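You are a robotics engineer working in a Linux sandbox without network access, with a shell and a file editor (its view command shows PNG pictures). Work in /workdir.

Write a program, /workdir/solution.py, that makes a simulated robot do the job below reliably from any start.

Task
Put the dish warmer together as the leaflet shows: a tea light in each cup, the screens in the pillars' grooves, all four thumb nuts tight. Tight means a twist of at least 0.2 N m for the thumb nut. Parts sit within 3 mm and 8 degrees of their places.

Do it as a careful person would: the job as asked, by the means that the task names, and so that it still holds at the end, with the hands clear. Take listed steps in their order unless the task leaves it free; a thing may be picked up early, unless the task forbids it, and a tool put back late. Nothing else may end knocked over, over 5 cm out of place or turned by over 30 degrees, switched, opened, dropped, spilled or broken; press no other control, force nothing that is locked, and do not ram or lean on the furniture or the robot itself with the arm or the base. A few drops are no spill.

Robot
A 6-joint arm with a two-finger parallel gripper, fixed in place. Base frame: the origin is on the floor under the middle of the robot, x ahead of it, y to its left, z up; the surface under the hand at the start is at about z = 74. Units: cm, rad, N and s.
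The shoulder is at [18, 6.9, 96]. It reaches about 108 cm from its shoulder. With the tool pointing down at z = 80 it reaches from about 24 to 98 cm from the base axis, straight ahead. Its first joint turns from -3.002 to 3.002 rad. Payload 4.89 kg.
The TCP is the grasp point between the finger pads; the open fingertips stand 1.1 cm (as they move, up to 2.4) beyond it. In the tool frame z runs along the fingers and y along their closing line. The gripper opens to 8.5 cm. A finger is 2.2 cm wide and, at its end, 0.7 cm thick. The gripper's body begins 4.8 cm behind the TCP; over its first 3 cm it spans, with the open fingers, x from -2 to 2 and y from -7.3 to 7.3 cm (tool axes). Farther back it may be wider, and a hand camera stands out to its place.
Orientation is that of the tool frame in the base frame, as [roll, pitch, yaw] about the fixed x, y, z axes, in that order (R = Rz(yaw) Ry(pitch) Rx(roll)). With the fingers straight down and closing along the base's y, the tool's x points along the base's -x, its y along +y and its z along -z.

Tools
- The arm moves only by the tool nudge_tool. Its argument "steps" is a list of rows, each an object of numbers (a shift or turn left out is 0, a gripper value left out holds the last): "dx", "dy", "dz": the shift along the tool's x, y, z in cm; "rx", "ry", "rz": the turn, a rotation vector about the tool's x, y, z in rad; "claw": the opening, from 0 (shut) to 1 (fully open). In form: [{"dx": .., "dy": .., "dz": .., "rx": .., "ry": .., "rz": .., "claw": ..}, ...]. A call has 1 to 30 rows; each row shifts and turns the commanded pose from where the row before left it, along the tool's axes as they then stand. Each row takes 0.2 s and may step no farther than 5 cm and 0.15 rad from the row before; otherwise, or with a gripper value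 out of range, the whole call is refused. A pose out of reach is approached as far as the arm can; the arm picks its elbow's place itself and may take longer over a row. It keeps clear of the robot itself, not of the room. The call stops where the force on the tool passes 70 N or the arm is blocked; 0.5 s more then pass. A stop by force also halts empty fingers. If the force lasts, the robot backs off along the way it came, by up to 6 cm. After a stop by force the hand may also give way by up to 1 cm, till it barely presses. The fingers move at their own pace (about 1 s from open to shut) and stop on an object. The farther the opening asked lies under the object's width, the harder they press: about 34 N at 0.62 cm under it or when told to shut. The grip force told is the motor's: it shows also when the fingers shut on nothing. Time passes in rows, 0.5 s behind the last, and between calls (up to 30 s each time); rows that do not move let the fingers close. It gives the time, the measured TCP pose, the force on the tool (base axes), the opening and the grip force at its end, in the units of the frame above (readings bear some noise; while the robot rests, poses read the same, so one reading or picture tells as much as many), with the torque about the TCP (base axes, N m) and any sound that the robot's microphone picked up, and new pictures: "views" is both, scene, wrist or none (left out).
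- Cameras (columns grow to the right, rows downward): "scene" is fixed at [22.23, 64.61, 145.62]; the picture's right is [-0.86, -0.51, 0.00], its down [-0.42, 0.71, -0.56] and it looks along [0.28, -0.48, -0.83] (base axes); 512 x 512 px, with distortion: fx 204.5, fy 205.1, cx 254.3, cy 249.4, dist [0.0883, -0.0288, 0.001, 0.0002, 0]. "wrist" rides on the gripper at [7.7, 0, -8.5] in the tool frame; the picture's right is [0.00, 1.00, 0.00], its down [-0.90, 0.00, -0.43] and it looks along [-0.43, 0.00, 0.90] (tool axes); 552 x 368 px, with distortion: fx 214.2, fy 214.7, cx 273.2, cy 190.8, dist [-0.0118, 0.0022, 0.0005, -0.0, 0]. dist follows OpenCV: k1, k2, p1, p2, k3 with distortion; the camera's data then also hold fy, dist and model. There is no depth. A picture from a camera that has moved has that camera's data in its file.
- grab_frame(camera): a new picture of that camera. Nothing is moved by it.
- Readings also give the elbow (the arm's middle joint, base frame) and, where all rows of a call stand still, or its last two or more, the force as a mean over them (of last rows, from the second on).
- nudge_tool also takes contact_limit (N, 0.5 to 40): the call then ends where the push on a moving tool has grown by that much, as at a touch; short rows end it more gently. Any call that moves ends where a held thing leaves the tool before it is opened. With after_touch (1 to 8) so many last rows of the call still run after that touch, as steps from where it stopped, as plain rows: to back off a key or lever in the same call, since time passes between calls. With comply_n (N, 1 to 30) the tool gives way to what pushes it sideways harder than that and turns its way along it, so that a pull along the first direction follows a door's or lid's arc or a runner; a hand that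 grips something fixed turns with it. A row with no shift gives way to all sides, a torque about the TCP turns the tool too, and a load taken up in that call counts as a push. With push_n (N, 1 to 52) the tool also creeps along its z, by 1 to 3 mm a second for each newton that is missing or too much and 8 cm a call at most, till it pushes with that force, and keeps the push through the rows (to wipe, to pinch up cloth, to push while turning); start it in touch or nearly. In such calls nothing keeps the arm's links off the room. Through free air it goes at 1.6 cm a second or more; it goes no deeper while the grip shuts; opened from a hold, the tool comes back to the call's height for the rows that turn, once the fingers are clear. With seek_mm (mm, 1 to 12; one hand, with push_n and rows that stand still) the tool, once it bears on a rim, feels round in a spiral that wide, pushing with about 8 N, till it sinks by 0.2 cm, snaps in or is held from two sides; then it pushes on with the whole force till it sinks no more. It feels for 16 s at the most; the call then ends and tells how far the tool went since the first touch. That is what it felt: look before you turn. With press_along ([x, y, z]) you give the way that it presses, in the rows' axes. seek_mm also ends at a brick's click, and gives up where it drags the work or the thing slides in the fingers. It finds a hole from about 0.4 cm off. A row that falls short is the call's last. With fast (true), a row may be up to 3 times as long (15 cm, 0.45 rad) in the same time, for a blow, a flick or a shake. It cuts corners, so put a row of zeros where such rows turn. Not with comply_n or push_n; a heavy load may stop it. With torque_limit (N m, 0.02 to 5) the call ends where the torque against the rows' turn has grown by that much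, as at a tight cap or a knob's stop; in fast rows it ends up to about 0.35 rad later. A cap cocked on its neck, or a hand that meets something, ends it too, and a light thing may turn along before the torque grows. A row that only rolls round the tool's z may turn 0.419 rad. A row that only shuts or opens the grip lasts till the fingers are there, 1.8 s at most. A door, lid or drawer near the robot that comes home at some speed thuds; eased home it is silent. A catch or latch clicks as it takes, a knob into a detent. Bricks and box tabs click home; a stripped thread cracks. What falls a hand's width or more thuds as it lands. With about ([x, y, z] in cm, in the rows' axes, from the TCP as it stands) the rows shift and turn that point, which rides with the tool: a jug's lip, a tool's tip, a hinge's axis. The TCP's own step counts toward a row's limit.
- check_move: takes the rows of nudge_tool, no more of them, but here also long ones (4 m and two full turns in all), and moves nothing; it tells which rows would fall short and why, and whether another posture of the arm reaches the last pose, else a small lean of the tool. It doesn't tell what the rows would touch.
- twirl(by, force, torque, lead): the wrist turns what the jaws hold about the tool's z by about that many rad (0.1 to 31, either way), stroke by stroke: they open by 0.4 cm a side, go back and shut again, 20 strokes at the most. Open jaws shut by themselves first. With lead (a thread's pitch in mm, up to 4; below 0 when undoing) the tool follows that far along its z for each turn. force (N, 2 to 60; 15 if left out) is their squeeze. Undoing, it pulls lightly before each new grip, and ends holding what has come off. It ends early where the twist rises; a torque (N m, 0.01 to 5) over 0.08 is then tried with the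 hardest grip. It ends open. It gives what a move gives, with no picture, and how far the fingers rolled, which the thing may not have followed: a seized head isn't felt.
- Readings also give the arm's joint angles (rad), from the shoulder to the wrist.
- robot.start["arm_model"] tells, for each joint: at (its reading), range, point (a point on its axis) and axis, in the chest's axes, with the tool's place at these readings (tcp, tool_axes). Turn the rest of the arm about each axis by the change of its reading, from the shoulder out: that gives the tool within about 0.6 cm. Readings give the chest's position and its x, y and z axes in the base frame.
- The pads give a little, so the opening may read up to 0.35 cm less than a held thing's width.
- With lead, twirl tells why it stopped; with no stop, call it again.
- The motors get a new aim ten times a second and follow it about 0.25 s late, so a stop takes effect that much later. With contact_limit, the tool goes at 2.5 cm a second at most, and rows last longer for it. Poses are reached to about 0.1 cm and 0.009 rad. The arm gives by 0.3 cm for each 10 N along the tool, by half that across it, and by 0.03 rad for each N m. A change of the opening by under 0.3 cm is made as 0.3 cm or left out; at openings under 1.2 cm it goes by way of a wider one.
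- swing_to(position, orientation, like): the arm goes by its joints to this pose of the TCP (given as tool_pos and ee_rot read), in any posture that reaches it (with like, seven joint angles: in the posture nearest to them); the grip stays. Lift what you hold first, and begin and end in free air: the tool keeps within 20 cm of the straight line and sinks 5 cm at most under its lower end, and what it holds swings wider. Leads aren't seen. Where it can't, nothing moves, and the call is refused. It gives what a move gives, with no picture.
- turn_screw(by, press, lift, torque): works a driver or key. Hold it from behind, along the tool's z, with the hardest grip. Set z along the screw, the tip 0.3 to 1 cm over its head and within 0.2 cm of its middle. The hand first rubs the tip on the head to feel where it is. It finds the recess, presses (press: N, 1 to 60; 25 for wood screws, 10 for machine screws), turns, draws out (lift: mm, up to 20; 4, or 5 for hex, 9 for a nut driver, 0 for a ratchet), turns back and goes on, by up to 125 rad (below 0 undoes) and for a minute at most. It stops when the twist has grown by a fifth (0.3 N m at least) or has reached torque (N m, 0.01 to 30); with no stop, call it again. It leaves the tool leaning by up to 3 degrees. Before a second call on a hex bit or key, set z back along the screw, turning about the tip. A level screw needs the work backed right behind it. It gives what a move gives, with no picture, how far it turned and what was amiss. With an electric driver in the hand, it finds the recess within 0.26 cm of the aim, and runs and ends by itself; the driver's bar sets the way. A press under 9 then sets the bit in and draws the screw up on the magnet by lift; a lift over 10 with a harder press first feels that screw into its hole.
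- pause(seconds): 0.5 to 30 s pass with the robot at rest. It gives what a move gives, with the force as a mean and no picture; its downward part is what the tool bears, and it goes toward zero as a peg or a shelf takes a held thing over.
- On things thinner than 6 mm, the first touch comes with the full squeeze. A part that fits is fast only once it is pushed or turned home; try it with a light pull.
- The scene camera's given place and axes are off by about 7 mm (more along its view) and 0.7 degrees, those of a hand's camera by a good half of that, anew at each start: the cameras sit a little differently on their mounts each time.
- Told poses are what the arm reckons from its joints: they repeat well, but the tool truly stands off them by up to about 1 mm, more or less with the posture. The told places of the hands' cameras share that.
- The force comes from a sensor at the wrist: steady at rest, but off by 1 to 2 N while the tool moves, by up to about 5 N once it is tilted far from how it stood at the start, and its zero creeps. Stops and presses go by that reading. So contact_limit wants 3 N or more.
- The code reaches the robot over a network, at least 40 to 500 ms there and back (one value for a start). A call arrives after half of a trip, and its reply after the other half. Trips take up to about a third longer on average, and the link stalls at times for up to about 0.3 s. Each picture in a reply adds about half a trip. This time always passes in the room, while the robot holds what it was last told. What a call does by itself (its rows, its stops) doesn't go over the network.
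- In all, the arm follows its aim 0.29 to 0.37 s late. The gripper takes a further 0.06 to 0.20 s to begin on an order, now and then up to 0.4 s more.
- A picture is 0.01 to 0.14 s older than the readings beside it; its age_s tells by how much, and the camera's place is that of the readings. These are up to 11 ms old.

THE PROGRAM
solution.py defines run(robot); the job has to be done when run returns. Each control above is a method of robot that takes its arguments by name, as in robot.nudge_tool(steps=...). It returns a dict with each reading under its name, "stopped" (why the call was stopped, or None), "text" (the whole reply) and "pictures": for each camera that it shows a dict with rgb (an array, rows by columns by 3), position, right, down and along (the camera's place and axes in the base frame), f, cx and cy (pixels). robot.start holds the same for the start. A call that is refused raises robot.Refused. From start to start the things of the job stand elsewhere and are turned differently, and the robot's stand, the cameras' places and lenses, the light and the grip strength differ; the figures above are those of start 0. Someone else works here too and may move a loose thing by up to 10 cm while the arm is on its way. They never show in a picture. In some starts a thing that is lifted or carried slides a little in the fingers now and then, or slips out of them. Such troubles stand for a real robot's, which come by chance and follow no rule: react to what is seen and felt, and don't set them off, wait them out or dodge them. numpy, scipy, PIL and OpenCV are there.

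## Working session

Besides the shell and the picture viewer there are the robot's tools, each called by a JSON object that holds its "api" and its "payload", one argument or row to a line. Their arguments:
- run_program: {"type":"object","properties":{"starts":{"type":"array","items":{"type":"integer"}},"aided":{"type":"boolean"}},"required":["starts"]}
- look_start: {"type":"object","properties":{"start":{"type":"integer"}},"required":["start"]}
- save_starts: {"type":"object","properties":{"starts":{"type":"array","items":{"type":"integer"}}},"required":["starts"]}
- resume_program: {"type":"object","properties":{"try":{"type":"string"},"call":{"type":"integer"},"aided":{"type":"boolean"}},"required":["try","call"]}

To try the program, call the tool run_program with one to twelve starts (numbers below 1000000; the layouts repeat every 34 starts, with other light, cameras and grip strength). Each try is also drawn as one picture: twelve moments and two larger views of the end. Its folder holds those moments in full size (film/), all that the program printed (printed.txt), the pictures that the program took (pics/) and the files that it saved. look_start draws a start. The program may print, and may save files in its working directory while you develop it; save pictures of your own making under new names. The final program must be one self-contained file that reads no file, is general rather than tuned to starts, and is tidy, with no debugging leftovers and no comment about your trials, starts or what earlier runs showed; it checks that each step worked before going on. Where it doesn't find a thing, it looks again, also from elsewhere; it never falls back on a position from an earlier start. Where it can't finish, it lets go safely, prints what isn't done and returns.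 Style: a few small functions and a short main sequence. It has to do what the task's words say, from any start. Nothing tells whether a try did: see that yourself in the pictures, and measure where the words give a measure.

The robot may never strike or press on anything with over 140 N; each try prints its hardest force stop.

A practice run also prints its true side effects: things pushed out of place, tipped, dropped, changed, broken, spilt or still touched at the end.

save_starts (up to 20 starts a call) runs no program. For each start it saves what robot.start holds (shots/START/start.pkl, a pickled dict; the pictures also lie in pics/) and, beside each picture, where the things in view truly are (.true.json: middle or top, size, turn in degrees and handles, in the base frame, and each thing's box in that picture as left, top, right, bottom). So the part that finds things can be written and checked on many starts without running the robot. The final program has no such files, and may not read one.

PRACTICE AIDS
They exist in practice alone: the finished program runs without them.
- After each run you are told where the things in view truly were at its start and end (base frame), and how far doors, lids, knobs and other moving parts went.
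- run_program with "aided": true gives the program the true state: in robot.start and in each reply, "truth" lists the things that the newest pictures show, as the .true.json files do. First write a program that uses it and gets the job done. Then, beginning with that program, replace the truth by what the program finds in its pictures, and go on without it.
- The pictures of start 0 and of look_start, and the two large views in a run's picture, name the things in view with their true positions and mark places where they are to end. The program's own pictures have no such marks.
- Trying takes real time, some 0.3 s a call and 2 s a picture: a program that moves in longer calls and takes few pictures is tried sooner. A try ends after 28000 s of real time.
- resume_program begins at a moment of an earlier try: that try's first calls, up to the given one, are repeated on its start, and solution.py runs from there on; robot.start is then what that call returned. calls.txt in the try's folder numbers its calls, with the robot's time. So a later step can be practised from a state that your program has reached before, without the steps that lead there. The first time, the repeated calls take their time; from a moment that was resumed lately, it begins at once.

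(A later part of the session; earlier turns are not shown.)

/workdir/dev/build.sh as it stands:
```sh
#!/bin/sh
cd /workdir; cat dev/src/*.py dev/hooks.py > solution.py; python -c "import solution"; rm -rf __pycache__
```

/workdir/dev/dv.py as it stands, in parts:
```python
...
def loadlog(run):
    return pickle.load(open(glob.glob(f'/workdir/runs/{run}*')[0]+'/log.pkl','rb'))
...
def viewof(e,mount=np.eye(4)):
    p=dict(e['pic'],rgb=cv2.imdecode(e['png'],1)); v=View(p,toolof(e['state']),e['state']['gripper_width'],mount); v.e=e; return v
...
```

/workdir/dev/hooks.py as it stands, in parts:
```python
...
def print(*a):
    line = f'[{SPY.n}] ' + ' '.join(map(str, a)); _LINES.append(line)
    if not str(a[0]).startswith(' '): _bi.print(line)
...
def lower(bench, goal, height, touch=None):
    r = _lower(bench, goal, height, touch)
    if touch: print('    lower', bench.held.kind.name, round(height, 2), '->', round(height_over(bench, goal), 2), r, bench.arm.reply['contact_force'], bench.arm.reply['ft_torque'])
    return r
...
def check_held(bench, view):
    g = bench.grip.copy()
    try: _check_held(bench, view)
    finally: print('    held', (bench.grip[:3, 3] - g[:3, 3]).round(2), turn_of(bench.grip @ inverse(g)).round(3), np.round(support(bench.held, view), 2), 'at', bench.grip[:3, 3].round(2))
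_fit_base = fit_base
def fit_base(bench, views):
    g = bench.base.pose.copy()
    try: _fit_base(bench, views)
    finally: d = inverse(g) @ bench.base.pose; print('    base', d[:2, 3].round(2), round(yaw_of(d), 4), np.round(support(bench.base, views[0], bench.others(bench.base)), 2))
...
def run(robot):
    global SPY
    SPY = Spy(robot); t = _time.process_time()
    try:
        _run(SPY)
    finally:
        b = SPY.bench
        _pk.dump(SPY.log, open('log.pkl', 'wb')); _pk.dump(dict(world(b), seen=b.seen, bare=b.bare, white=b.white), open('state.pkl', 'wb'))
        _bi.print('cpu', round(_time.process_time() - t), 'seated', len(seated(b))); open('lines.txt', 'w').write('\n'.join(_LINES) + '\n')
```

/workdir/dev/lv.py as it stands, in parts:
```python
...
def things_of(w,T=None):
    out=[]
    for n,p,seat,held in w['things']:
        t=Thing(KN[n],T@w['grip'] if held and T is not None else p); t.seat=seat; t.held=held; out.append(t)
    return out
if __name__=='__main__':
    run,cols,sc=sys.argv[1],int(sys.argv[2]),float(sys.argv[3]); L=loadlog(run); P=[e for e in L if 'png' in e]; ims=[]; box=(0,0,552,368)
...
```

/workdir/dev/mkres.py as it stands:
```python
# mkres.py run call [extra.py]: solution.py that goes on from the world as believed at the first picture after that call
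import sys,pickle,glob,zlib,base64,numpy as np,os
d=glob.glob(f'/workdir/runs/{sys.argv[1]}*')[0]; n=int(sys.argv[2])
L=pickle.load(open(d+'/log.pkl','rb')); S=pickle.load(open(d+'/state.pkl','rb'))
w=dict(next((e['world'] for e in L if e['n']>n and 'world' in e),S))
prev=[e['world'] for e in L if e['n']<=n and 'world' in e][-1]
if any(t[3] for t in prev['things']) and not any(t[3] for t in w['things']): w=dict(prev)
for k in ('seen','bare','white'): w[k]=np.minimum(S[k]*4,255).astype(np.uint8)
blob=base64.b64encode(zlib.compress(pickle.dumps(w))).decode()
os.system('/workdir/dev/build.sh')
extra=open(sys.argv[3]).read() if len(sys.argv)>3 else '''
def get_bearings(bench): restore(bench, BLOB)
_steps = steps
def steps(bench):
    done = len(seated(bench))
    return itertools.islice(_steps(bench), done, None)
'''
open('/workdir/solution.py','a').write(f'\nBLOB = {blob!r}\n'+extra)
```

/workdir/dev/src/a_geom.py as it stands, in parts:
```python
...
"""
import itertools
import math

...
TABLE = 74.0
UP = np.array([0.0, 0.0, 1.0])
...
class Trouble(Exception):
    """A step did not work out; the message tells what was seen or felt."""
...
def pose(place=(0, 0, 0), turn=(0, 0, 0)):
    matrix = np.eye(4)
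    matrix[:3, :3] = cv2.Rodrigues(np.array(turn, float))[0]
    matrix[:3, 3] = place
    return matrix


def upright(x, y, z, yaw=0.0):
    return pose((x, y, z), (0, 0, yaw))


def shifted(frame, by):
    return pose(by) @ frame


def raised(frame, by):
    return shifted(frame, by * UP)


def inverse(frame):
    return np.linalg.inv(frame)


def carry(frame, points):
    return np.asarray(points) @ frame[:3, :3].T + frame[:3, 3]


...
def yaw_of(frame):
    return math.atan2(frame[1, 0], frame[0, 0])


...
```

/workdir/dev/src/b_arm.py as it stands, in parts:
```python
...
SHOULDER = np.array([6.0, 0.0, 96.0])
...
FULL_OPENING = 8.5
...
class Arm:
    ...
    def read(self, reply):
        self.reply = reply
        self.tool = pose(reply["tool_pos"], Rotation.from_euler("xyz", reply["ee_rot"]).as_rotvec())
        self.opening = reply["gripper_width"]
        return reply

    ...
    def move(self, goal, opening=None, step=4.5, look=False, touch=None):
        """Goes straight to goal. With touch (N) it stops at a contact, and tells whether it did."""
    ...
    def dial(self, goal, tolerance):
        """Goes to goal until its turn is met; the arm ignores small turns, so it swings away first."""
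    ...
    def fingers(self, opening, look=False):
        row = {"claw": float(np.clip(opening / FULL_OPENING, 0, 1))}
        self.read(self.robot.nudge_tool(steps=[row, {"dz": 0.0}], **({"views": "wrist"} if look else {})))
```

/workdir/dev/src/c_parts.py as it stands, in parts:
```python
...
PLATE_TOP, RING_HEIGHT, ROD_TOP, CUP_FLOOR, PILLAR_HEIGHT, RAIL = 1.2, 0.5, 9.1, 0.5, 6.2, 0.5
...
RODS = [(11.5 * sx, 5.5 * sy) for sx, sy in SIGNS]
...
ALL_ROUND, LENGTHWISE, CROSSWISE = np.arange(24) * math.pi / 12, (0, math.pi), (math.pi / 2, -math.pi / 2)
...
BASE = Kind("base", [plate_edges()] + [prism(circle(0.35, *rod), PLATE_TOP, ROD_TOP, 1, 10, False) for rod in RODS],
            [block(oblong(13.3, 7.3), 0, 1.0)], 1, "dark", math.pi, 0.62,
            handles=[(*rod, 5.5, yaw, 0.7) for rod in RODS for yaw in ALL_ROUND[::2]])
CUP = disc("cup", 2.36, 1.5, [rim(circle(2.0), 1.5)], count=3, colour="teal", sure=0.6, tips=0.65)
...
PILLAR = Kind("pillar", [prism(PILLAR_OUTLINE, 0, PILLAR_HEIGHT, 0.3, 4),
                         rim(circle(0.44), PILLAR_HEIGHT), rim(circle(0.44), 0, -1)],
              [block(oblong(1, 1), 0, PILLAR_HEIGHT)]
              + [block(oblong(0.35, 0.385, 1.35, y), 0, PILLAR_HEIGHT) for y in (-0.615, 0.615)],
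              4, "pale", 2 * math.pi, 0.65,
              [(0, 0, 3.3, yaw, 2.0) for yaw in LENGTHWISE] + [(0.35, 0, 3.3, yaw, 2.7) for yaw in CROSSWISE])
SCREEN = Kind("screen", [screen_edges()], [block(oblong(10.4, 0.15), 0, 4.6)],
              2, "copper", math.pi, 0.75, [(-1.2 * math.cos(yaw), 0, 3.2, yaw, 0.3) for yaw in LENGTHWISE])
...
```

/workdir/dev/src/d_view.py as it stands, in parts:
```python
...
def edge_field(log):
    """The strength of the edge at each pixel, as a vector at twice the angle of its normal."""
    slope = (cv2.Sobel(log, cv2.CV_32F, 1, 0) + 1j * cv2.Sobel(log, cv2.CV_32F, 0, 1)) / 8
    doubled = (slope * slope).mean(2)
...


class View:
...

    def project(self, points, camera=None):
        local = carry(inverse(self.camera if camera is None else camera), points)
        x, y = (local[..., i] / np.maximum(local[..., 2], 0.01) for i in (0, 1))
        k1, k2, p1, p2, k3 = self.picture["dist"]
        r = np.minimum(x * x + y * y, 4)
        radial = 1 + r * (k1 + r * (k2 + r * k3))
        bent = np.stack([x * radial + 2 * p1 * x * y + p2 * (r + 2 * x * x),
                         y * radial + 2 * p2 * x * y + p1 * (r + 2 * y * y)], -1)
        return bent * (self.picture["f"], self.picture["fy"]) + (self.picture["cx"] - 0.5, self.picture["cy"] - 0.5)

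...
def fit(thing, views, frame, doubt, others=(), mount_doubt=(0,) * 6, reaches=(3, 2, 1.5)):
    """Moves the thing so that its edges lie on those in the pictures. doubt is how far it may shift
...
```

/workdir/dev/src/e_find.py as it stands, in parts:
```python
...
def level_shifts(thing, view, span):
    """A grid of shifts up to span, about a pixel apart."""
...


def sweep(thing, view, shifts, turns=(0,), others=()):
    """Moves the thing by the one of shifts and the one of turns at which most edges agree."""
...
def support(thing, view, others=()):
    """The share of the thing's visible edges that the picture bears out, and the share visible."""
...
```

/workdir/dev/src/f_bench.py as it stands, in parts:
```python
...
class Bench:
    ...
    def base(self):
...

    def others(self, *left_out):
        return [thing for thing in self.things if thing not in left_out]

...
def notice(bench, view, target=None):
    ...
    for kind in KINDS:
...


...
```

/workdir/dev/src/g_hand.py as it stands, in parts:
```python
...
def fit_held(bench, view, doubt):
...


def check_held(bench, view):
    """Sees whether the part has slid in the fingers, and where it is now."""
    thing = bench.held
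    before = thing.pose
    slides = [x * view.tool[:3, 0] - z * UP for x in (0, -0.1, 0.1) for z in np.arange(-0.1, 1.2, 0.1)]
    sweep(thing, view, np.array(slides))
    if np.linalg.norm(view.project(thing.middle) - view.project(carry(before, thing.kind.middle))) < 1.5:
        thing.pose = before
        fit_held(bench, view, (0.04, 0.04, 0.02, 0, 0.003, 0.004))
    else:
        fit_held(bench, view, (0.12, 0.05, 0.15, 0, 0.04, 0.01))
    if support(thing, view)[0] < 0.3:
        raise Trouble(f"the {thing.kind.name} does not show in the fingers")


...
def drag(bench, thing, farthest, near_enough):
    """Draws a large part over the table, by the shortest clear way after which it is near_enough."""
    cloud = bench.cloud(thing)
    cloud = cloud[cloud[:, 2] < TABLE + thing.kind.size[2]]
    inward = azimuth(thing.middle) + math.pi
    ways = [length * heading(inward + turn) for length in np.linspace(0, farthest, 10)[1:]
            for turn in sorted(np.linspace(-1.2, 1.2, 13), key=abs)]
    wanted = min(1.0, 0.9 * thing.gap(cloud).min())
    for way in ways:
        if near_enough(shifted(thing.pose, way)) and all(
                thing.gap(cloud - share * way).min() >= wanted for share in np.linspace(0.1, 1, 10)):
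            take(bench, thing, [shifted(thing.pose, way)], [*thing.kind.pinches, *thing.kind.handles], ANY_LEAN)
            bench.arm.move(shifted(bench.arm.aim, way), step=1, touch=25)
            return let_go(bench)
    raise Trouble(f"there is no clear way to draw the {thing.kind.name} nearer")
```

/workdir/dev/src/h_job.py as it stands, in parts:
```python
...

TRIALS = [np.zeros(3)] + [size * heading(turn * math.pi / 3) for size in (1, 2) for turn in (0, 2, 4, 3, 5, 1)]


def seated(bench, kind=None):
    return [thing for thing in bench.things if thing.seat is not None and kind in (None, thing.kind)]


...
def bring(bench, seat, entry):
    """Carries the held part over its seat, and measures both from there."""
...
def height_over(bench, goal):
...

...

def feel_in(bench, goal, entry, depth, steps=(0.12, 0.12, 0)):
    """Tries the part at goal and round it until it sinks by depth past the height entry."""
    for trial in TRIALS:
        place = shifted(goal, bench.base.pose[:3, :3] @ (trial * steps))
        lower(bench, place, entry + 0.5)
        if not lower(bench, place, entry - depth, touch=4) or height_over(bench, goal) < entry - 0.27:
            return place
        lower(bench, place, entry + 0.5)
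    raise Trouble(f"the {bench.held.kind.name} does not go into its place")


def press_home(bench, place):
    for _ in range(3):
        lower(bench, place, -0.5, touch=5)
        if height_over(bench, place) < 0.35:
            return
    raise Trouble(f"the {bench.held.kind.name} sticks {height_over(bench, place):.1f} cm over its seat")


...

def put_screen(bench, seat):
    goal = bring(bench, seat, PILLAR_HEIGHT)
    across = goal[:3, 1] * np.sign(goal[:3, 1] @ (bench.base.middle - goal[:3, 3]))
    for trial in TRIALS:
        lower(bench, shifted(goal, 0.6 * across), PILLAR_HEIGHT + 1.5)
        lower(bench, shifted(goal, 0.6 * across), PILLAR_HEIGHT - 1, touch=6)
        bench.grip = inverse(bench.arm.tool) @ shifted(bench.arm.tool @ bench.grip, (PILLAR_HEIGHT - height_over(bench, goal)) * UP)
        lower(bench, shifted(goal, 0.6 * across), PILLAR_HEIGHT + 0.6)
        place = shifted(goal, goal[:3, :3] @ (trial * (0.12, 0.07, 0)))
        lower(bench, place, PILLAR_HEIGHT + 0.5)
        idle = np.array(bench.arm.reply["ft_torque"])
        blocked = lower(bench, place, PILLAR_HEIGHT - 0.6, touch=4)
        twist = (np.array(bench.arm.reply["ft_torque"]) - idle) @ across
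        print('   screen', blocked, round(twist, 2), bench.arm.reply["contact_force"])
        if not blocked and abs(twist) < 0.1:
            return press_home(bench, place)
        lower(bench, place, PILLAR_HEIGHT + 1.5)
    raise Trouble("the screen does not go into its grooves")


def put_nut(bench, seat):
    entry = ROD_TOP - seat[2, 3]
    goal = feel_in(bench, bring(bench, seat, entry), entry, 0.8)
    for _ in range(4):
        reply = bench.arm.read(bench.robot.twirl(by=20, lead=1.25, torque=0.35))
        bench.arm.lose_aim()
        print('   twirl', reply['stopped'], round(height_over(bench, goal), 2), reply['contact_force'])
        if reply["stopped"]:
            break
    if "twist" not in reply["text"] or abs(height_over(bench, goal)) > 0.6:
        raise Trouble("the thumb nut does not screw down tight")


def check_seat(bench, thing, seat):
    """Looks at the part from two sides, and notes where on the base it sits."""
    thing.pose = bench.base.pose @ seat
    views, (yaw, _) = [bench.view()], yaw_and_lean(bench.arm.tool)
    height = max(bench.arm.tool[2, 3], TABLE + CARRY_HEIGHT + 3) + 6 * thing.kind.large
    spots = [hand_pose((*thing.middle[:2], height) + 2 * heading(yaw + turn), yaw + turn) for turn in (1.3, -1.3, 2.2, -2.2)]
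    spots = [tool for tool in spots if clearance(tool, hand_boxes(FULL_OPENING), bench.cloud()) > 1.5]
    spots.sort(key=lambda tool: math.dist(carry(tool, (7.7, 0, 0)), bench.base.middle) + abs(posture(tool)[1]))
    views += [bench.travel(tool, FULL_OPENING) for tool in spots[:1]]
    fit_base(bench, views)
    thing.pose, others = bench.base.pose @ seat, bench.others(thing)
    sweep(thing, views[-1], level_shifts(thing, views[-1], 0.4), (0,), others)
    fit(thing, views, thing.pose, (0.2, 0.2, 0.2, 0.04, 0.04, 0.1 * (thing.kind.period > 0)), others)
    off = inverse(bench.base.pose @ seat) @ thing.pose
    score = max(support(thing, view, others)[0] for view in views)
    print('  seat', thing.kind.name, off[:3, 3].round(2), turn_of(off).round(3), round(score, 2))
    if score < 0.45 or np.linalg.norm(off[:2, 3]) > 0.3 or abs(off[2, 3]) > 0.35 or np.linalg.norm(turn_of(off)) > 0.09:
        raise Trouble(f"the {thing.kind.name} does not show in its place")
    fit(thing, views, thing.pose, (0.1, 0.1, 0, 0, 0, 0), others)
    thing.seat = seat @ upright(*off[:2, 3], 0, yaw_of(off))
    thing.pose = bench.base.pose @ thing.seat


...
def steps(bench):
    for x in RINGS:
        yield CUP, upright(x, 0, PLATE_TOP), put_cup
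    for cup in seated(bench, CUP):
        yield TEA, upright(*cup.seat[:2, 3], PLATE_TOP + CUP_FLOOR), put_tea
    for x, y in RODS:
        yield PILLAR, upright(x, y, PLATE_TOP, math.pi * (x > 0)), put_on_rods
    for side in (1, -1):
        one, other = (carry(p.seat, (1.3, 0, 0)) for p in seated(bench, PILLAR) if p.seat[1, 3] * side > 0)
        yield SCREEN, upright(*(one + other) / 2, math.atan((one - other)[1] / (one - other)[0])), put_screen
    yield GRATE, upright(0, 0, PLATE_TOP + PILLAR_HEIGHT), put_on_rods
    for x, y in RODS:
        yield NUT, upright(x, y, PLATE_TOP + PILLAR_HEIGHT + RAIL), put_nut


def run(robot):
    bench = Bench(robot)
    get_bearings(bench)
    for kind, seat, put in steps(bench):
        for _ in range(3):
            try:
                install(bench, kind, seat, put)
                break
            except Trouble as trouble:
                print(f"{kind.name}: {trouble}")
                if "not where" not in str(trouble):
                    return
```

View /workdir/dev/out/a.jpg

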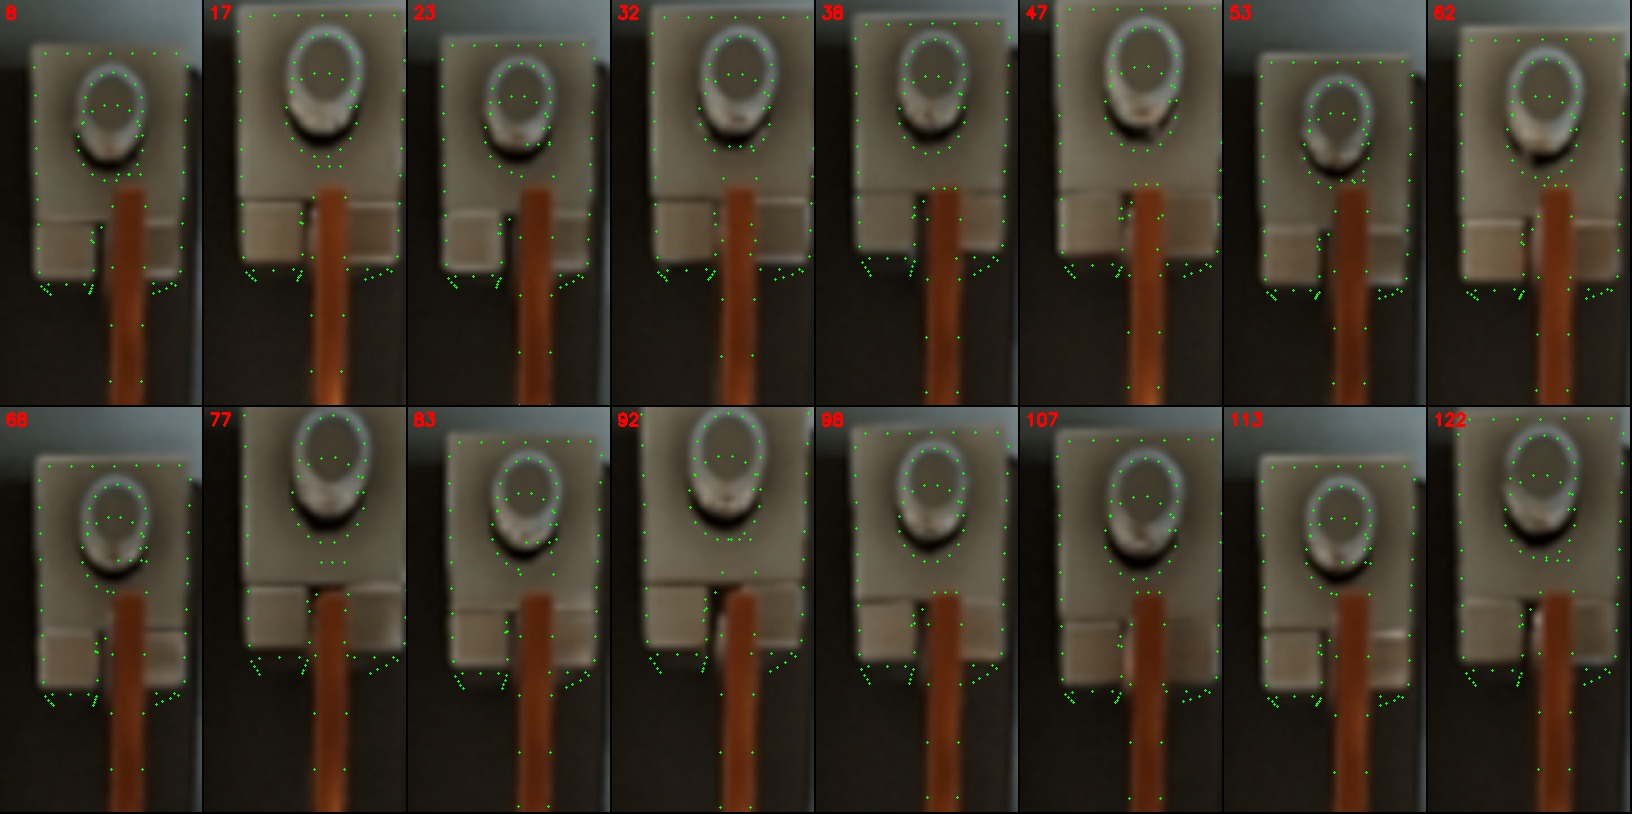

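```bash
cd /workdir; cat dev/dv.py; cat > dev/k4.py <<'E'
exec(open('/workdir/dev/lv.py').read().split("if __name__")[0])
L=loadlog('018_start3'); P=[e for e in L if 'png' in e and 'world' in e]
for mode in ('mask','masklight','red'):
  print(mode)
  for e in P[::2]:
    w=e['world']; v=viewof(e,w['mount']); T=things_of(w,v.tool); t=[x for x in T if x.held][0]
    g=pose((-0.9, 0, 5.6)) @ np.diag([-1., 1, -1, 1]) @ pose(turn=(0, 0, math.pi * (w['grip'][0, 0] > 0))); t.pose=v.tool@g
    m=v.masks['copper'].astype(np.float32)[...,None].repeat(3,2)
    if mode=='mask': v.light=m
    if mode=='masklight': v.light=v.light*m
    if mode=='red': v.light=np.maximum(v.light[...,:1]-1.3*v.light[...,1:2],0).repeat(3,2)*3
    v.field=edge_field(m)
    sweep(t, v, np.arange(-0.8, 0.8, 0.05)[:, None] * t.pose[:3, 0]); x0=(inverse(v.tool)@t.pose)[0,3]
    fit(t,[v],t.pose,(0.1,0.1,0,0,0,0.01)); g=inverse(v.tool)@t.pose
    ends=carry(g,[(10.4,0,0),(-10.4,0,0)]); ends=ends[np.argsort(-ends[:,0])]
    print(e['n'],round(x0,2),g[:3,3].round(3),'near,far y',ends[:,1].round(3),np.round(support(t,v),2))
E
python dev/k4.py
```

```text
import sys,pickle,glob,time,math
import numpy as np,cv2
np.set_printoptions(precision=3,suppress=True,linewidth=170)
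for _f in sorted(glob.glob('/workdir/dev/src/[a-z]_*.py')): exec(compile(open(_f).read(),_f,'exec'))
NAMES={'candle cup':CUP,'tea light':TEA,'grooved pillar':PILLAR,'wind screen':SCREEN,'top grate':GRATE,'thumb nut':NUT,'warmer base':BASE}
def loadlog(run):
    return pickle.load(open(glob.glob(f'/workdir/runs/{run}*')[0]+'/log.pkl','rb'))
def toolof(s): return pose(s['tool_pos'],Rotation.from_euler('xyz',s['ee_rot']).as_rotvec())
def viewof(e,mount=np.eye(4)):
    p=dict(e['pic'],rgb=cv2.imdecode(e['png'],1)); v=View(p,toolof(e['state']),e['state']['gripper_width'],mount); v.e=e; return v
def tthing(t):
    k=NAMES[t['name']]; p=upright(t['centre'][0],t['centre'][1],t['foot_top_z'][0],math.radians(t['yaw']))
    return Thing(k,p@pose((-0.35,0,0)) if k is PILLAR else p)
def draw(v,things,sc=3,pad=14,box=None,others=()):
    uv=[v.project(v.edges(t,others)[0]) for t in things]; uv=np.vstack(uv+[np.zeros((0,2))]); h,w=v.clear.shape
    if box is None:
        if len(uv)==0: box=(0,0,w,h)
        else: box=(*np.clip(uv.min(0)-pad,0,[w-2,h-2]).astype(int),*np.clip(uv.max(0)+pad,2,[w,h]).astype(int))
    x0,y0,x1,y1=box
    im=cv2.resize(v.picture['rgb'][y0:y1,x0:x1,::-1],None,fx=sc,fy=sc,interpolation=cv2.INTER_CUBIC)
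    for p in uv: cv2.circle(im,tuple(((p-[x0,y0]+.5)*sc-.5).round().astype(int).tolist()),1 if sc>2 else 0,(0,255,0),-1)
    return im
def tile(ims,cols,out='/workdir/dev/out/a.jpg'):
    rows=[]
    for r in range(0,len(ims),cols):
        h=max(i.shape[0] for i in ims[r:r+cols]); rows.append(np.hstack([cv2.copyMakeBorder(i,0,h-i.shape[0]+2,0,2,0) for i in ims[r:r+cols]]))
    w=max(r.shape[1] for r in rows)
    cv2.imwrite(out,np.vstack([cv2.copyMakeBorder(r,0,0,0,w-r.shape[1],0) for r in rows]),[1,92])
mask
8 -1.2 [-1.228  0.013  5.6  ] near,far y [0.026 0.   ] [0.54 0.4 ]
23 -1.2 [-1.238  0.046  5.6  ] near,far y [0.038 0.053] [0.46 0.4 ]
38 -1.2 [-1.216  0.042  5.6  ] near,far y [0.016 0.069] [0.55 0.41]
53 -1.2 [-1.223  0.021  5.6  ] near,far y [0.038 0.004] [0.51 0.41]
68 -1.15 [-1.188  0.021  5.6  ] near,far y [0.034 0.008] [0.5  0.39]
83 -1.25 [-1.265  0.006  5.6  ] near,far y [ 0.049 -0.037] [0.42 0.42]
98 -1.2 [-1.241  0.013  5.6  ] near,far y [0.018 0.007] [0.53 0.41]
113 -1.15 [-1.198  0.033  5.6  ] near,far y [ 0.078 -0.013] [0.5  0.48]
128 -1.2 [-1.218  0.029  5.6  ] near,far y [0.054 0.004] [0.45 0.41]
143 -1.1 [-1.098  0.042  5.6  ] near,far y [0.038 0.045] [0.49 0.42]
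158 -1.2 [-1.207  0.033  5.6  ] near,far y [0.049 0.018] [0.48 0.42]
masklight
8 -1.2 [-1.224  0.007  5.6  ] near,far y [ 0.035 -0.021] [0.71 0.39]
23 -1.2 [-1.233  0.037  5.6  ] near,far y [0.051 0.023] [0.75 0.41]
38 -1.2 [-1.219  0.025  5.6  ] near,far y [ 0.065 -0.015] [0.78 0.41]
53 -1.2 [-1.218  0.019  5.6  ] near,far y [ 0.042 -0.004] [0.75 0.41]
68 -1.15 [-1.185  0.016  5.6  ] near,far y [ 0.038 -0.007] [0.79 0.39]
83 -1.25 [-1.256  0.018  5.6  ] near,far y [ 0.057 -0.02 ] [0.76 0.41]
98 -1.2 [-1.243  0.014  5.6  ] near,far y [ 0.053 -0.024] [0.79 0.41]
113 -1.15 [-1.195  0.037  5.6  ] near,far y [ 0.082 -0.008] [0.73 0.47]
128 -1.2 [-1.213  0.027  5.6  ] near,far y [ 0.061 -0.007] [0.73 0.41]
143 -1.1 [-1.198  0.027  5.6  ] near,far y [0.053 0.001] [0.76 0.41]
158 -1.2 [-1.202  0.027  5.6  ] near,far y [ 0.067 -0.013] [0.81 0.41]
red
8 -1.2 [-1.202  0.019  5.6  ] near,far y [ 0.044 -0.006] [0.77 0.41]
23 -1.2 [-1.21   0.048  5.6  ] near,far y [0.059 0.037] [0.76 0.41]
38 -1.2 [-1.19   0.042  5.6  ] near,far y [0.064 0.021] [0.77 0.41]
53 -1.2 [-1.209  0.039  5.6  ] near,far y [0.053 0.025] [0.79 0.43]
68 -1.15 [-1.179  0.04   5.6  ] near,far y [0.05  0.029] [0.76 0.42]
83 -1.25 [-1.234  0.048  5.6  ] near,far y [0.055 0.042] [0.75 0.44]
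98 -1.2 [-1.214  0.042  5.6  ] near,far y [0.05  0.035] [0.77 0.43]
113 -1.15 [-1.19   0.061  5.6  ] near,far y [0.086 0.036] [0.68 0.44]
128 -1.2 [-1.202  0.039  5.6  ] near,far y [0.063 0.016] [0.77 0.41]
143 -1.1 [-1.189  0.041  5.6  ] near,far y [0.062 0.021] [0.76 0.41]
158 -1.2 [-1.182  0.053  5.6  ] near,far y [0.065 0.041] [0.81 0.44]
```

```bash
cd /workdir; python - <<'E'
def sub(f,a,b,c=1):
    s=open(f).read(); assert a in s,(f,a); open(f,'w').write(s.replace(a,b,c))
sub('dev/src/a_geom.py','import itertools\n','import copy\nimport itertools\n')
sub('dev/src/d_view.py','''    def project(self, points, camera=None):''','''    def only(self, colour):
        """This picture with all other colours blacked out."""
        view = copy.copy(self)
        view.light = self.light * self.masks[colour][..., None].astype(np.float32)
        view.field = edge_field(np.sqrt(view.light))
        return view

    def project(self, points, camera=None):''')
sub('dev/src/c_parts.py',"handles=[(*rod, 5.5, yaw, 0.7) for rod in RODS for yaw in ALL_ROUND[::2]])","handles=[(0, 0, PLATE_TOP + 0.7, yaw, 4.72) for yaw in LENGTHWISE])")
sub('dev/src/g_hand.py','''    thing = bench.held
    before = thing.pose
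    slides = [x * view.tool[:3, 0] - z * UP for x in (0, -0.1, 0.1) for z in np.arange(-0.1, 1.2, 0.1)]
    sweep(thing, view, np.array(slides))
    if np.linalg.norm(view.project(thing.middle) - view.project(carry(before, thing.kind.middle))) < 1.5:
        thing.pose = before
        fit_held(bench, view, (0.04, 0.04, 0.02, 0, 0.003, 0.004))
    else:
        fit_held(bench, view, (0.12, 0.05, 0.15, 0, 0.04, 0.01))
''','''    thing, before = bench.held, bench.held.pose
    if thing.kind is SCREEN:
        view, doubt = view.only(SCREEN.colour), (0.1, 0.04, 0, 0, 0, 0.002)
        sweep(thing, view, np.outer(np.linspace(-1, 1, 41), before[:3, 0]))
    else:
        slides = [x * view.tool[:3, 0] - z * UP for x in (0, -0.1, 0.1) for z in np.arange(-0.1, 1.2, 0.1)]
        sweep(thing, view, np.array(slides))
        doubt = (0.12, 0.05, 0.15, 0, 0.04, 0.01)
        if np.linalg.norm(view.project(thing.middle) - view.project(carry(before, thing.kind.middle))) < 1.5:
            thing.pose, doubt = before, (0.04, 0.04, 0.02, 0, 0.003, 0.004)
    fit_held(bench, view, doubt)
''')
sub('dev/src/g_hand.py','''    cloud = bench.cloud(thing)
    cloud = cloud[cloud[:, 2] < TABLE + thing.kind.size[2]]
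''','''    cloud = bench.cloud(thing, *(bench.seated() if thing.kind is BASE else ()))
    cloud = cloud[cloud[:, 2] < TABLE + thing.kind.size[2]]
''')
sub('dev/src/f_bench.py','''    def others(self, *left_out):''','''    def seated(self, kind=None):
        return [thing for thing in self.things if thing.seat is not None and kind in (None, thing.kind)]

    def others(self, *left_out):''')
s=open('dev/src/h_job.py').read()
a=s.index('TRIALS = '); b=s.index('def fit_base')
s=s[:a]+s[b:]
s=s.replace('seated(bench, ','bench.seated(').replace('seated(bench)','bench.seated()')
a=s.index('def feel_in'); b=s.index('def press_home')
s=s[:a]+'''def trials(goal, steps):
    """Poses round goal, the nearest first, so many steps off in its x, y and yaw."""
    grid = np.unique(np.array(list(itertools.product(range(-2, 3), repeat=3))) * np.sign(steps), axis=0)
    return [goal @ upright(x, y, 0, yaw) for x, y, yaw in np.array(sorted(grid, key=np.linalg.norm)[:27]) * steps]


def aim_at(bench, place, height):
    if bench.held.kind.large:
        bench.arm.dial(raised(place @ inverse(bench.grip), height), 0.003)
    lower(bench, place, height)


def feel_in(bench, goal, entry, depth):
    """Tries the part at goal and round it until it sinks by depth past the height entry."""
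    for place in trials(goal, (0.12, 0.12, 0.007 * bench.held.kind.large)):
        aim_at(bench, place, entry + 0.5)
        if not lower(bench, place, entry - depth, touch=4) or height_over(bench, goal) < entry - 0.27:
            return place
        lower(bench, place, entry + 0.5)
    raise Trouble(f"the {bench.held.kind.name} does not go into its place")


'''+s[b:]
a=s.index('def put_screen'); b=s.index('def put_nut')
s=s[:a]+'''def level_screen(bench, goal):
    """Presses the held screen on the pillars' tops beside the grooves, which sets it level in the fingers."""
    beside = shifted(goal, 0.6 * goal[:3, 1] * np.sign(goal[:3, 1] @ (bench.base.middle - goal[:3, 3])))
    lower(bench, beside, PILLAR_HEIGHT + 1.8)
    if not lower(bench, beside, PILLAR_HEIGHT - 1, touch=9):
        raise Trouble("the screen does not meet the pillars")
    now = bench.arm.tool @ bench.grip
    bench.grip = inverse(bench.arm.tool) @ upright(*now[:2, 3], goal[2, 3] + PILLAR_HEIGHT, yaw_of(now))
    bench.arm.move(raised(bench.arm.aim, 1), look=True)
    check_held(bench, bench.view())


def put_screen(bench, seat):
    """One end alone on a pillar hardly pushes back, but twists the hand."""
    goal = bring(bench, seat, PILLAR_HEIGHT)
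    for place in trials(goal, (0.12, 0.08, 0.006)):
        level_screen(bench, goal)
        aim_at(bench, place, PILLAR_HEIGHT + 0.6)
        idle = np.array(bench.arm.reply["ft_torque"])
        blocked = lower(bench, place, PILLAR_HEIGHT - 0.8, touch=4)
        if not blocked and abs((bench.arm.reply["ft_torque"] - idle) @ goal[:3, 1]) < 0.2:
            return press_home(bench, place)
        lower(bench, place, PILLAR_HEIGHT + 1.8)
    raise Trouble("the screen does not go into its grooves")


'''+s[b:]
a=s.index('    thing.pose, others = bench.base.pose @ seat, bench.others(thing)'); b=s.index('    off = inverse(')
s=s[:a]+'''    thing.pose, others = bench.base.pose @ seat, bench.others(thing)
    if thing.kind is SCREEN:
        views, doubt = [view.only(SCREEN.colour) for view in views], (0, 0.1, 0.2, 0, 0.02, 0.01)
    else:
        doubt = (0.2, 0.2, 0.2, 0.04, 0.04, 0.1 * (thing.kind.period > 0))
        sweep(thing, views[-1], level_shifts(thing, views[-1], 0.4), (0,), others)
    fit(thing, views, thing.pose, doubt, others)
'''+s[b:]
s=s.replace('''def steps(bench):''','''def draw_base_in(bench):
    """Draws the base nearer by its middle cup, where the hand cannot stand upright over every rod."""
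    def farthest_rod(place):
        return max(math.dist(carry(place, (*rod, 0))[:2], SHOULDER[:2]) for rod in RODS)
    if farthest_rod(bench.base.pose) > 89.3:
        drag(bench, bench.base, 7, lambda place: farthest_rod(place) < 88.7)
        fit_base(bench, [bench.view()])


def steps(bench):''')
s=s.replace('''    for x, y in RODS:
        yield PILLAR''','''    draw_base_in(bench)
    for x, y in RODS:
        yield PILLAR''')
s=s.replace('''                if "not where" not in str(trouble):
                    return
''','''                if "left the tool" in str(trouble):
                    robot.pause(seconds=3)
                    bench.things.remove(bench.held)
                    bench.held = None
                    bench.arm.move(raised(bench.arm.aim, 6), FULL_OPENING, look=True)
                    notice(bench, bench.view())
                elif "not where" not in str(trouble):
                    return
''')
open('dev/src/h_job.py','w').write(s)
sub('dev/hooks.py',"len(seated(b))","len(b.seated())")
sub('dev/mkres.py',"len(seated(bench))","len(bench.seated())")
E
sh dev/build.sh; cat dev/layouts.py | head -40
```

```text
import sys; sys.path.insert(0,'dev')
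from truth import *
import cv2
ims=[];S=2.2
col={'warmer base':(60,60,60),'candle cup':(130,130,0),'tea light':(180,180,180),'grooved pillar':(255,0,0),'wind screen':(0,100,220),'top grate':(0,0,220),'thumb nut':(0,190,220)}
sz=set()
for i in range(34):
    T=truth(i); im=np.full((230,300,3),255,np.uint8)
    scr=[o for o in T if o['name']=='wind screen']; b=[o for o in T if o['name']=='warmer base'][0]; g=[o for o in T if o['name']=='top grate'][0]
    a=np.radians(scr[0]['yaw']); u=np.array([np.cos(a),np.sin(a)]); v=np.array([-u[1],u[0]])
    P=lambda p:(int(160-S*((p-np.array(scr[0]['centre'][:2]))@v+18)),int(220-S*(p@u)))
    cv2.circle(im,P(np.array([6.,0])),int(91*S),(0,200,0),1);cv2.circle(im,P(np.array([6.,0])),4,(0,200,0),-1)
    for o in T:
        sz.add((o['name'],tuple(o['size']),tuple(o['foot_top_z']),o['tilt']))
        c=np.array(o['centre'][:2]);y=np.radians(o['yaw']);e=np.array([np.cos(y),np.sin(y)]);f=np.array([-e[1],e[0]])
        pts=[P(c+e*o['size'][0]/2*sx+f*o['size'][1]/2*sy) for sx,sy in((1,1),(1,-1),(-1,-1),(-1,1))]
        cv2.polylines(im,[np.array(pts)],True,col[o['name']],1,cv2.LINE_AA)
    cv2.putText(im,str(i),(5,20),0,0.6,(0,0,0),2); cv2.rectangle(im,(0,0),(299,229),(0,0,0)); ims.append(im)
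    c=np.array(b['centre'][:2]);y=np.radians(b['yaw']);e=np.array([np.cos(y),np.sin(y)]);f=np.array([-e[1],e[0]])
    d=lambda p:round(float(np.hypot(p[0]-6,p[1])),1)
    print(i,'scr yaw',[o['yaw'] for o in scr],'d',[d(o['centre']) for o in scr],'post',max(d(c+e*11.5*sx+f*5.4*sy) for sx in(1,-1) for sy in (1,-1)),'grate',d(g['centre']),'small',max(d(o['centre']) for o in T if o['size'][0]<6),min(d(o['centre']) for o in T if o['size'][0]<6),'minsep',round(min(np.hypot(*(np.array(o['centre'][:2])-p['centre'][:2])) for o in T for p in T if o is not p and o['size'][0]<6 and p['size'][0]<6),1))
print(sz)
while len(ims)%6: ims.append(np.zeros_like(ims[0]))
cv2.imwrite('dev/out/a.png',np.vstack([np.hstack(ims[r:r+6]) for r in range(0,36,6)]))
```

{"api": "run_program", "payload": {
  "starts": [3,4],
  "aided": true
}}

```text
start 3: the program ran to its end; ended at 629 s after 253 calls; force stops 0; side effects: none; picture: runs/019_start3/film.png
truly, at the start (base frame, cm): warmer base middle [73.7, -30.2, 78.5], turned 40.0 degrees; candle cup middle [47.8, -68.5, 74.7], turned -19.0 degrees; tea light middle [52.2, -30.3, 74.9], turned -126.0 degrees; candle cup middle [32.1, -59.3, 74.7], turned -48.0 degrees; tea light middle [63.0, -48.9, 74.9], turned 46.0 degrees; candle cup middle [39.6, -41.3, 74.7], turned 62.0 degrees; tea light middle [64.1, -62.8, 74.9], turned 33.0 degrees; grooved pillar middle [89.3, -32.6, 77.1], turned -12.0 degrees; grooved pillar middle [45.5, -58.1, 77.1], turned 94.0 degrees; grooved pillar middle [36.7, -33.5, 77.1], turned -157.0 degrees; grooved pillar middle [83.0, -44.5, 77.1], turned 104.0 degrees; wind screen middle [94.0, -17.7, 76.9], turned -45.0 degrees; wind screen middle [90.5, -21.2, 76.9], turned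 -45.0 degrees; top grate middle [111.3, -1.5, 75.1], turned 127.0 degrees; thumb nut middle [61.5, -55.6, 74.7], turned -39.0 degrees; thumb nut middle [66.7, -71.1, 74.7], turned 101.0 degrees
truly, at the end (base frame, cm): warmer base middle [73.7, -30.2, 78.5], turned 40.0 degrees; candle cup middle [78.9, -25.8, 75.9], turned 125.0 degrees; tea light middle [68.4, -34.6, 76.6], turned 139.0 degrees; candle cup middle [73.6, -30.1, 75.9], turned 51.0 degrees; tea light middle [78.8, -25.7, 76.6], turned 159.0 degrees; candle cup middle [68.5, -34.5, 75.9], turned -48.0 degrees; tea light middle [73.6, -30.1, 76.6], turned 58.0 degrees; grooved pillar middle [68.7, -41.6, 78.3], turned 40.0 degrees; grooved pillar middle [85.8, -27.3, 78.3], turned -140.0 degrees; grooved pillar middle [78.7, -18.8, 78.3], turned -141.0 degrees; grooved pillar middle [61.7, -33.1, 78.3], turned 40.0 degrees; wind screen middle [70.2, -25.9, 77.5], turned 40.0 degrees; wind screen middle [77.2, -34.5, 77.5], turned 40.0 degrees; top grate middle [73.6, -30.1, 82.5], turned 40.0 degrees; thumb nut middle [61.5, -55.6, 74.7], turned -39.0 degrees; thumb nut middle [66.7, -71.1, 74.7], turned 101.0 degrees
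[249] grate: the base is not where it was seen
[253] grate: the fingers shut to 0.0 cm on the grate
cpu 48 seated 12

start 4: the program crashed; ended at 390 s after 155 calls; force stops 0; side effects: dw light1 is still touched; picture: runs/019_start4/film.png
truly, at the start (base frame, cm): warmer base middle [78.9, -34.9, 78.5], turned 48.0 degrees; candle cup middle [67.1, -53.3, 74.7], turned 18.0 degrees; tea light middle [85.7, -47.7, 74.9], turned -139.0 degrees; candle cup middle [47.2, -29.0, 74.7], turned -20.0 degrees; tea light middle [57.1, -67.0, 74.9], turned -157.0 degrees; candle cup middle [72.3, -65.4, 74.7], turned -77.0 degrees; tea light middle [55.2, -49.3, 74.9], turned -120.0 degrees; grooved pillar middle [53.9, -39.9, 77.1], turned -170.0 degrees; grooved pillar middle [63.1, -23.6, 77.1], turned -146.0 degrees; grooved pillar middle [61.3, -58.9, 77.1], turned -125.0 degrees; grooved pillar middle [50.9, -53.1, 77.1], turned 9.0 degrees; wind screen middle [94.0, -17.7, 76.9], turned -45.0 degrees; wind screen middle [90.5, -21.2, 76.9], turned -45.0 degrees; top grate middle [111.6, -6.3, 75.1], turned -160.0 degrees; thumb nut middle [61.1, -30.2, 74.7], turned -149.0 degrees; thumb nut middle [52.7, -63.2, 74.7], turned -155.0 degrees
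truly, at the end (base frame, cm): warmer base middle [78.9, -34.9, 78.5], turned 48.0 degrees; candle cup middle [78.9, -34.9, 75.9], turned 111.0 degrees; tea light middle [83.6, -29.8, 76.6], turned 28.0 degrees; candle cup middle [74.5, -40.0, 75.9], turned -137.0 degrees; tea light middle [78.8, -34.8, 76.6], turned -122.0 degrees; candle cup middle [83.5, -29.9, 75.9], turned 47.0 degrees; tea light middle [74.4, -40.1, 76.6], turned -159.0 degrees; grooved pillar middle [53.9, -39.9, 77.1], turned -170.0 degrees; grooved pillar middle [63.1, -23.6, 77.1], turned -146.0 degrees; grooved pillar middle [61.3, -58.9, 77.1], turned -125.0 degrees; grooved pillar middle [50.9, -53.1, 77.1], turned 9.0 degrees; wind screen middle [94.0, -17.7, 76.9], turned -45.0 degrees; wind screen middle [90.5, -21.2, 76.9], turned -45.0 degrees; top grate middle [111.6, -6.3, 75.1], turned -160.0 degrees; thumb nut middle [61.1, -30.2, 74.7], turned -149.0 degrees; thumb nut middle [51.0, -35.4, 74.7], turned -123.0 degrees
cpu 51 seated 6
Traceback (most recent call last):
  File "solution.py", line 1304, in run
    _run(SPY)
    ~~~~^^^^^
  File "solution.py", line 1226, in run
    for kind, seat, put in steps(bench):
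                           ~~~~~^^^^^^^
  File "solution.py", line 1212, in steps
    draw_base_in(bench)
    ~~~~~~~~~~~~^^^^^^^
  File "solution.py", line 1203, in draw_base_in
    drag(bench, bench.base, 7, lambda place: farthest_rod(place) < 88.7)
    ~~~~^^^^^^^^^^^^^^^^^^^^^^^^^^^^^^^^^^^^^^^^^^^^^^^^^^^^^^^^^^^^^^^^
  File "solution.py", line 1009, in drag
    take(bench, thing, [shifted(thing.pose, way)], [*thing.kind.pinches, *thing.kind.handles], ANY_LEAN)
    ~~~~^^^^^^^^^^^^^^^^^^^^^^^^^^^^^^^^^^^^^^^^^^^^^^^^^^^^^^^^^^^^^^^^^^^^^^^^^^^^^^^^^^^^^^^^^^^^^^^^
  File "solution.py", line 931, in take
    raise Trouble(f"the fingers shut to {arm.opening:.1f} cm on the {name}")
<run_path>.Trouble: the fingers shut to 0.0 cm on the base
```

```bash
cd /workdir; awk -F'[][]' '$2>=174' runs/019_start3/lines.txt; tail -5 runs/019_start4/calls.txt | cut -c1-250; python dev/lv.py 019_start3 3 1 222-253
```

```text
[174]     lower pillar -0.5 -> 0.03 True [0.3, 0.9, 1.1] [-0.15, 0.07, 0.03]
[177]     base [0.02 0.02] 0.0012 [0.84 0.43]
[177]   seat pillar [ 0.1  -0.05 -0.04] [ 0.004 -0.01   0.023] 0.8
[185]     held [-0.    0.06  0.01] [ 0.    -0.001  0.   ] [0.94 0.69] at [-0.   -0.33  5.74]
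[185]     base [-0.02 -0.02] 0.0023 [0.83 0.67]
[186]     held [0.02 0.01 0.  ] [-0.  0. -0.] [0.9  0.69] at [ 0.01 -0.32  5.74]
[186]     base [0.01 0.02] -0.0016 [0.83 0.59]
[189]     lower pillar 7.1 -> 7.04 False [0.0, 0.0, -0.3] [0.0, 0.0, 0.03]
[190]     lower pillar -0.5 -> 0.03 True [0.1, 0.3, 0.7] [-0.07, 0.01, 0.02]
[193]     base [0.04 0.  ] -0.0008 [0.91 0.42]
[193]   seat pillar [-0.11 -0.06 -0.07] [ 0.001  0.007 -0.   ] 0.74
[201]     held [-0.14 -0.03  0.  ] [ 0. -0. -0.] [0.37 0.39] at [-1.41  0.02  5.65]
[201]     base [-0.06 -0.02] -0.0008 [0.98 0.41]
[202]     held [-0.   -0.03  0.  ] [-0.    -0.    -0.002] [0.73 0.39] at [-1.41 -0.    5.65]
[202]     base [-0.01 -0.  ] -0.0004 [0.91 0.32]
[205]     lower screen 5.2 -> 6.21 True [0.4, 0.1, 0.8] [0.02, -0.04, 0.02]
[206]     held [ 0.05  0.02 -0.  ] [-0. -0. -0.] [0.66 0.39] at [-1.36  0.02  5.66]
[209]     lower screen 5.4 -> 5.38 False [0.6, -0.3, -1.3] [-0.01, 0.06, 0.01]
[210]     lower screen -0.5 -> -0.01 True [0.6, 0.2, 0.2] [-0.05, 0.07, 0.01]
[213]     base [-0.01 -0.  ] -0.0005 [0.91 0.3 ]
[213]   seat screen [ 0.   -0.01 -0.23] [ 0.    -0.019  0.006] 1.0
[221]     held [-0.11 -0.   -0.  ] [ 0.  0. -0.] [0.43 0.42] at [-1.33  0.02  5.6 ]
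[221]     base [ 0.03 -0.01] 0.0008 [0.99 0.39]
[222]     held [0.01 0.   0.  ] [-0.     0.    -0.001] [0.58 0.4 ] at [-1.32  0.02  5.6 ]
[222]     base [-0.01  0.  ] -0.0005 [0.57 0.1 ]
[225]     lower screen 5.2 -> 6.22 True [0.8, 0.2, 1.4] [-0.09, 0.07, 0.02]
[226]     held [0.02 0.   0.  ] [-0.     0.    -0.001] [0.65 0.41] at [-1.3   0.02  5.62]
[229]     lower screen 5.4 -> 5.41 False [0.2, -0.2, -1.3] [0.01, 0.02, 0.02]
[230]     lower screen -0.5 -> -0.02 True [0.0, 0.1, 0.5] [-0.05, -0.04, 0.03]
[233]     base [-0.02 -0.  ] 0.0005 [0.46 0.12]
[233]   seat screen [-0.   -0.04 -0.04] [ 0.    -0.011  0.002] 0.89
[248]     held [ 0.02 -0.06  0.01] [ 0.    -0.001  0.001] [0.78 0.64] at [-0.04  0.03  3.05]
[248]     base [ 0.01 -0.05] -0.0004 [0.76 0.16]
[249]     held [0.03 0.01 0.01] [-0.    -0.001 -0.001] [0.76 0.64] at [-0.01  0.04  3.06]
[249]     base [ 0.08 -0.02] 0.0105 [0. 0.]
[249] grate: the base is not where it was seen
[253] grate: the fingers shut to 0.0 cm on the grate
151 380.2 s nudge_tool
152 381.7 s nudge_tool
153 383.5 s nudge_tool
154 387.2 s nudge_tool
155 389.4 s nudge_tool
```

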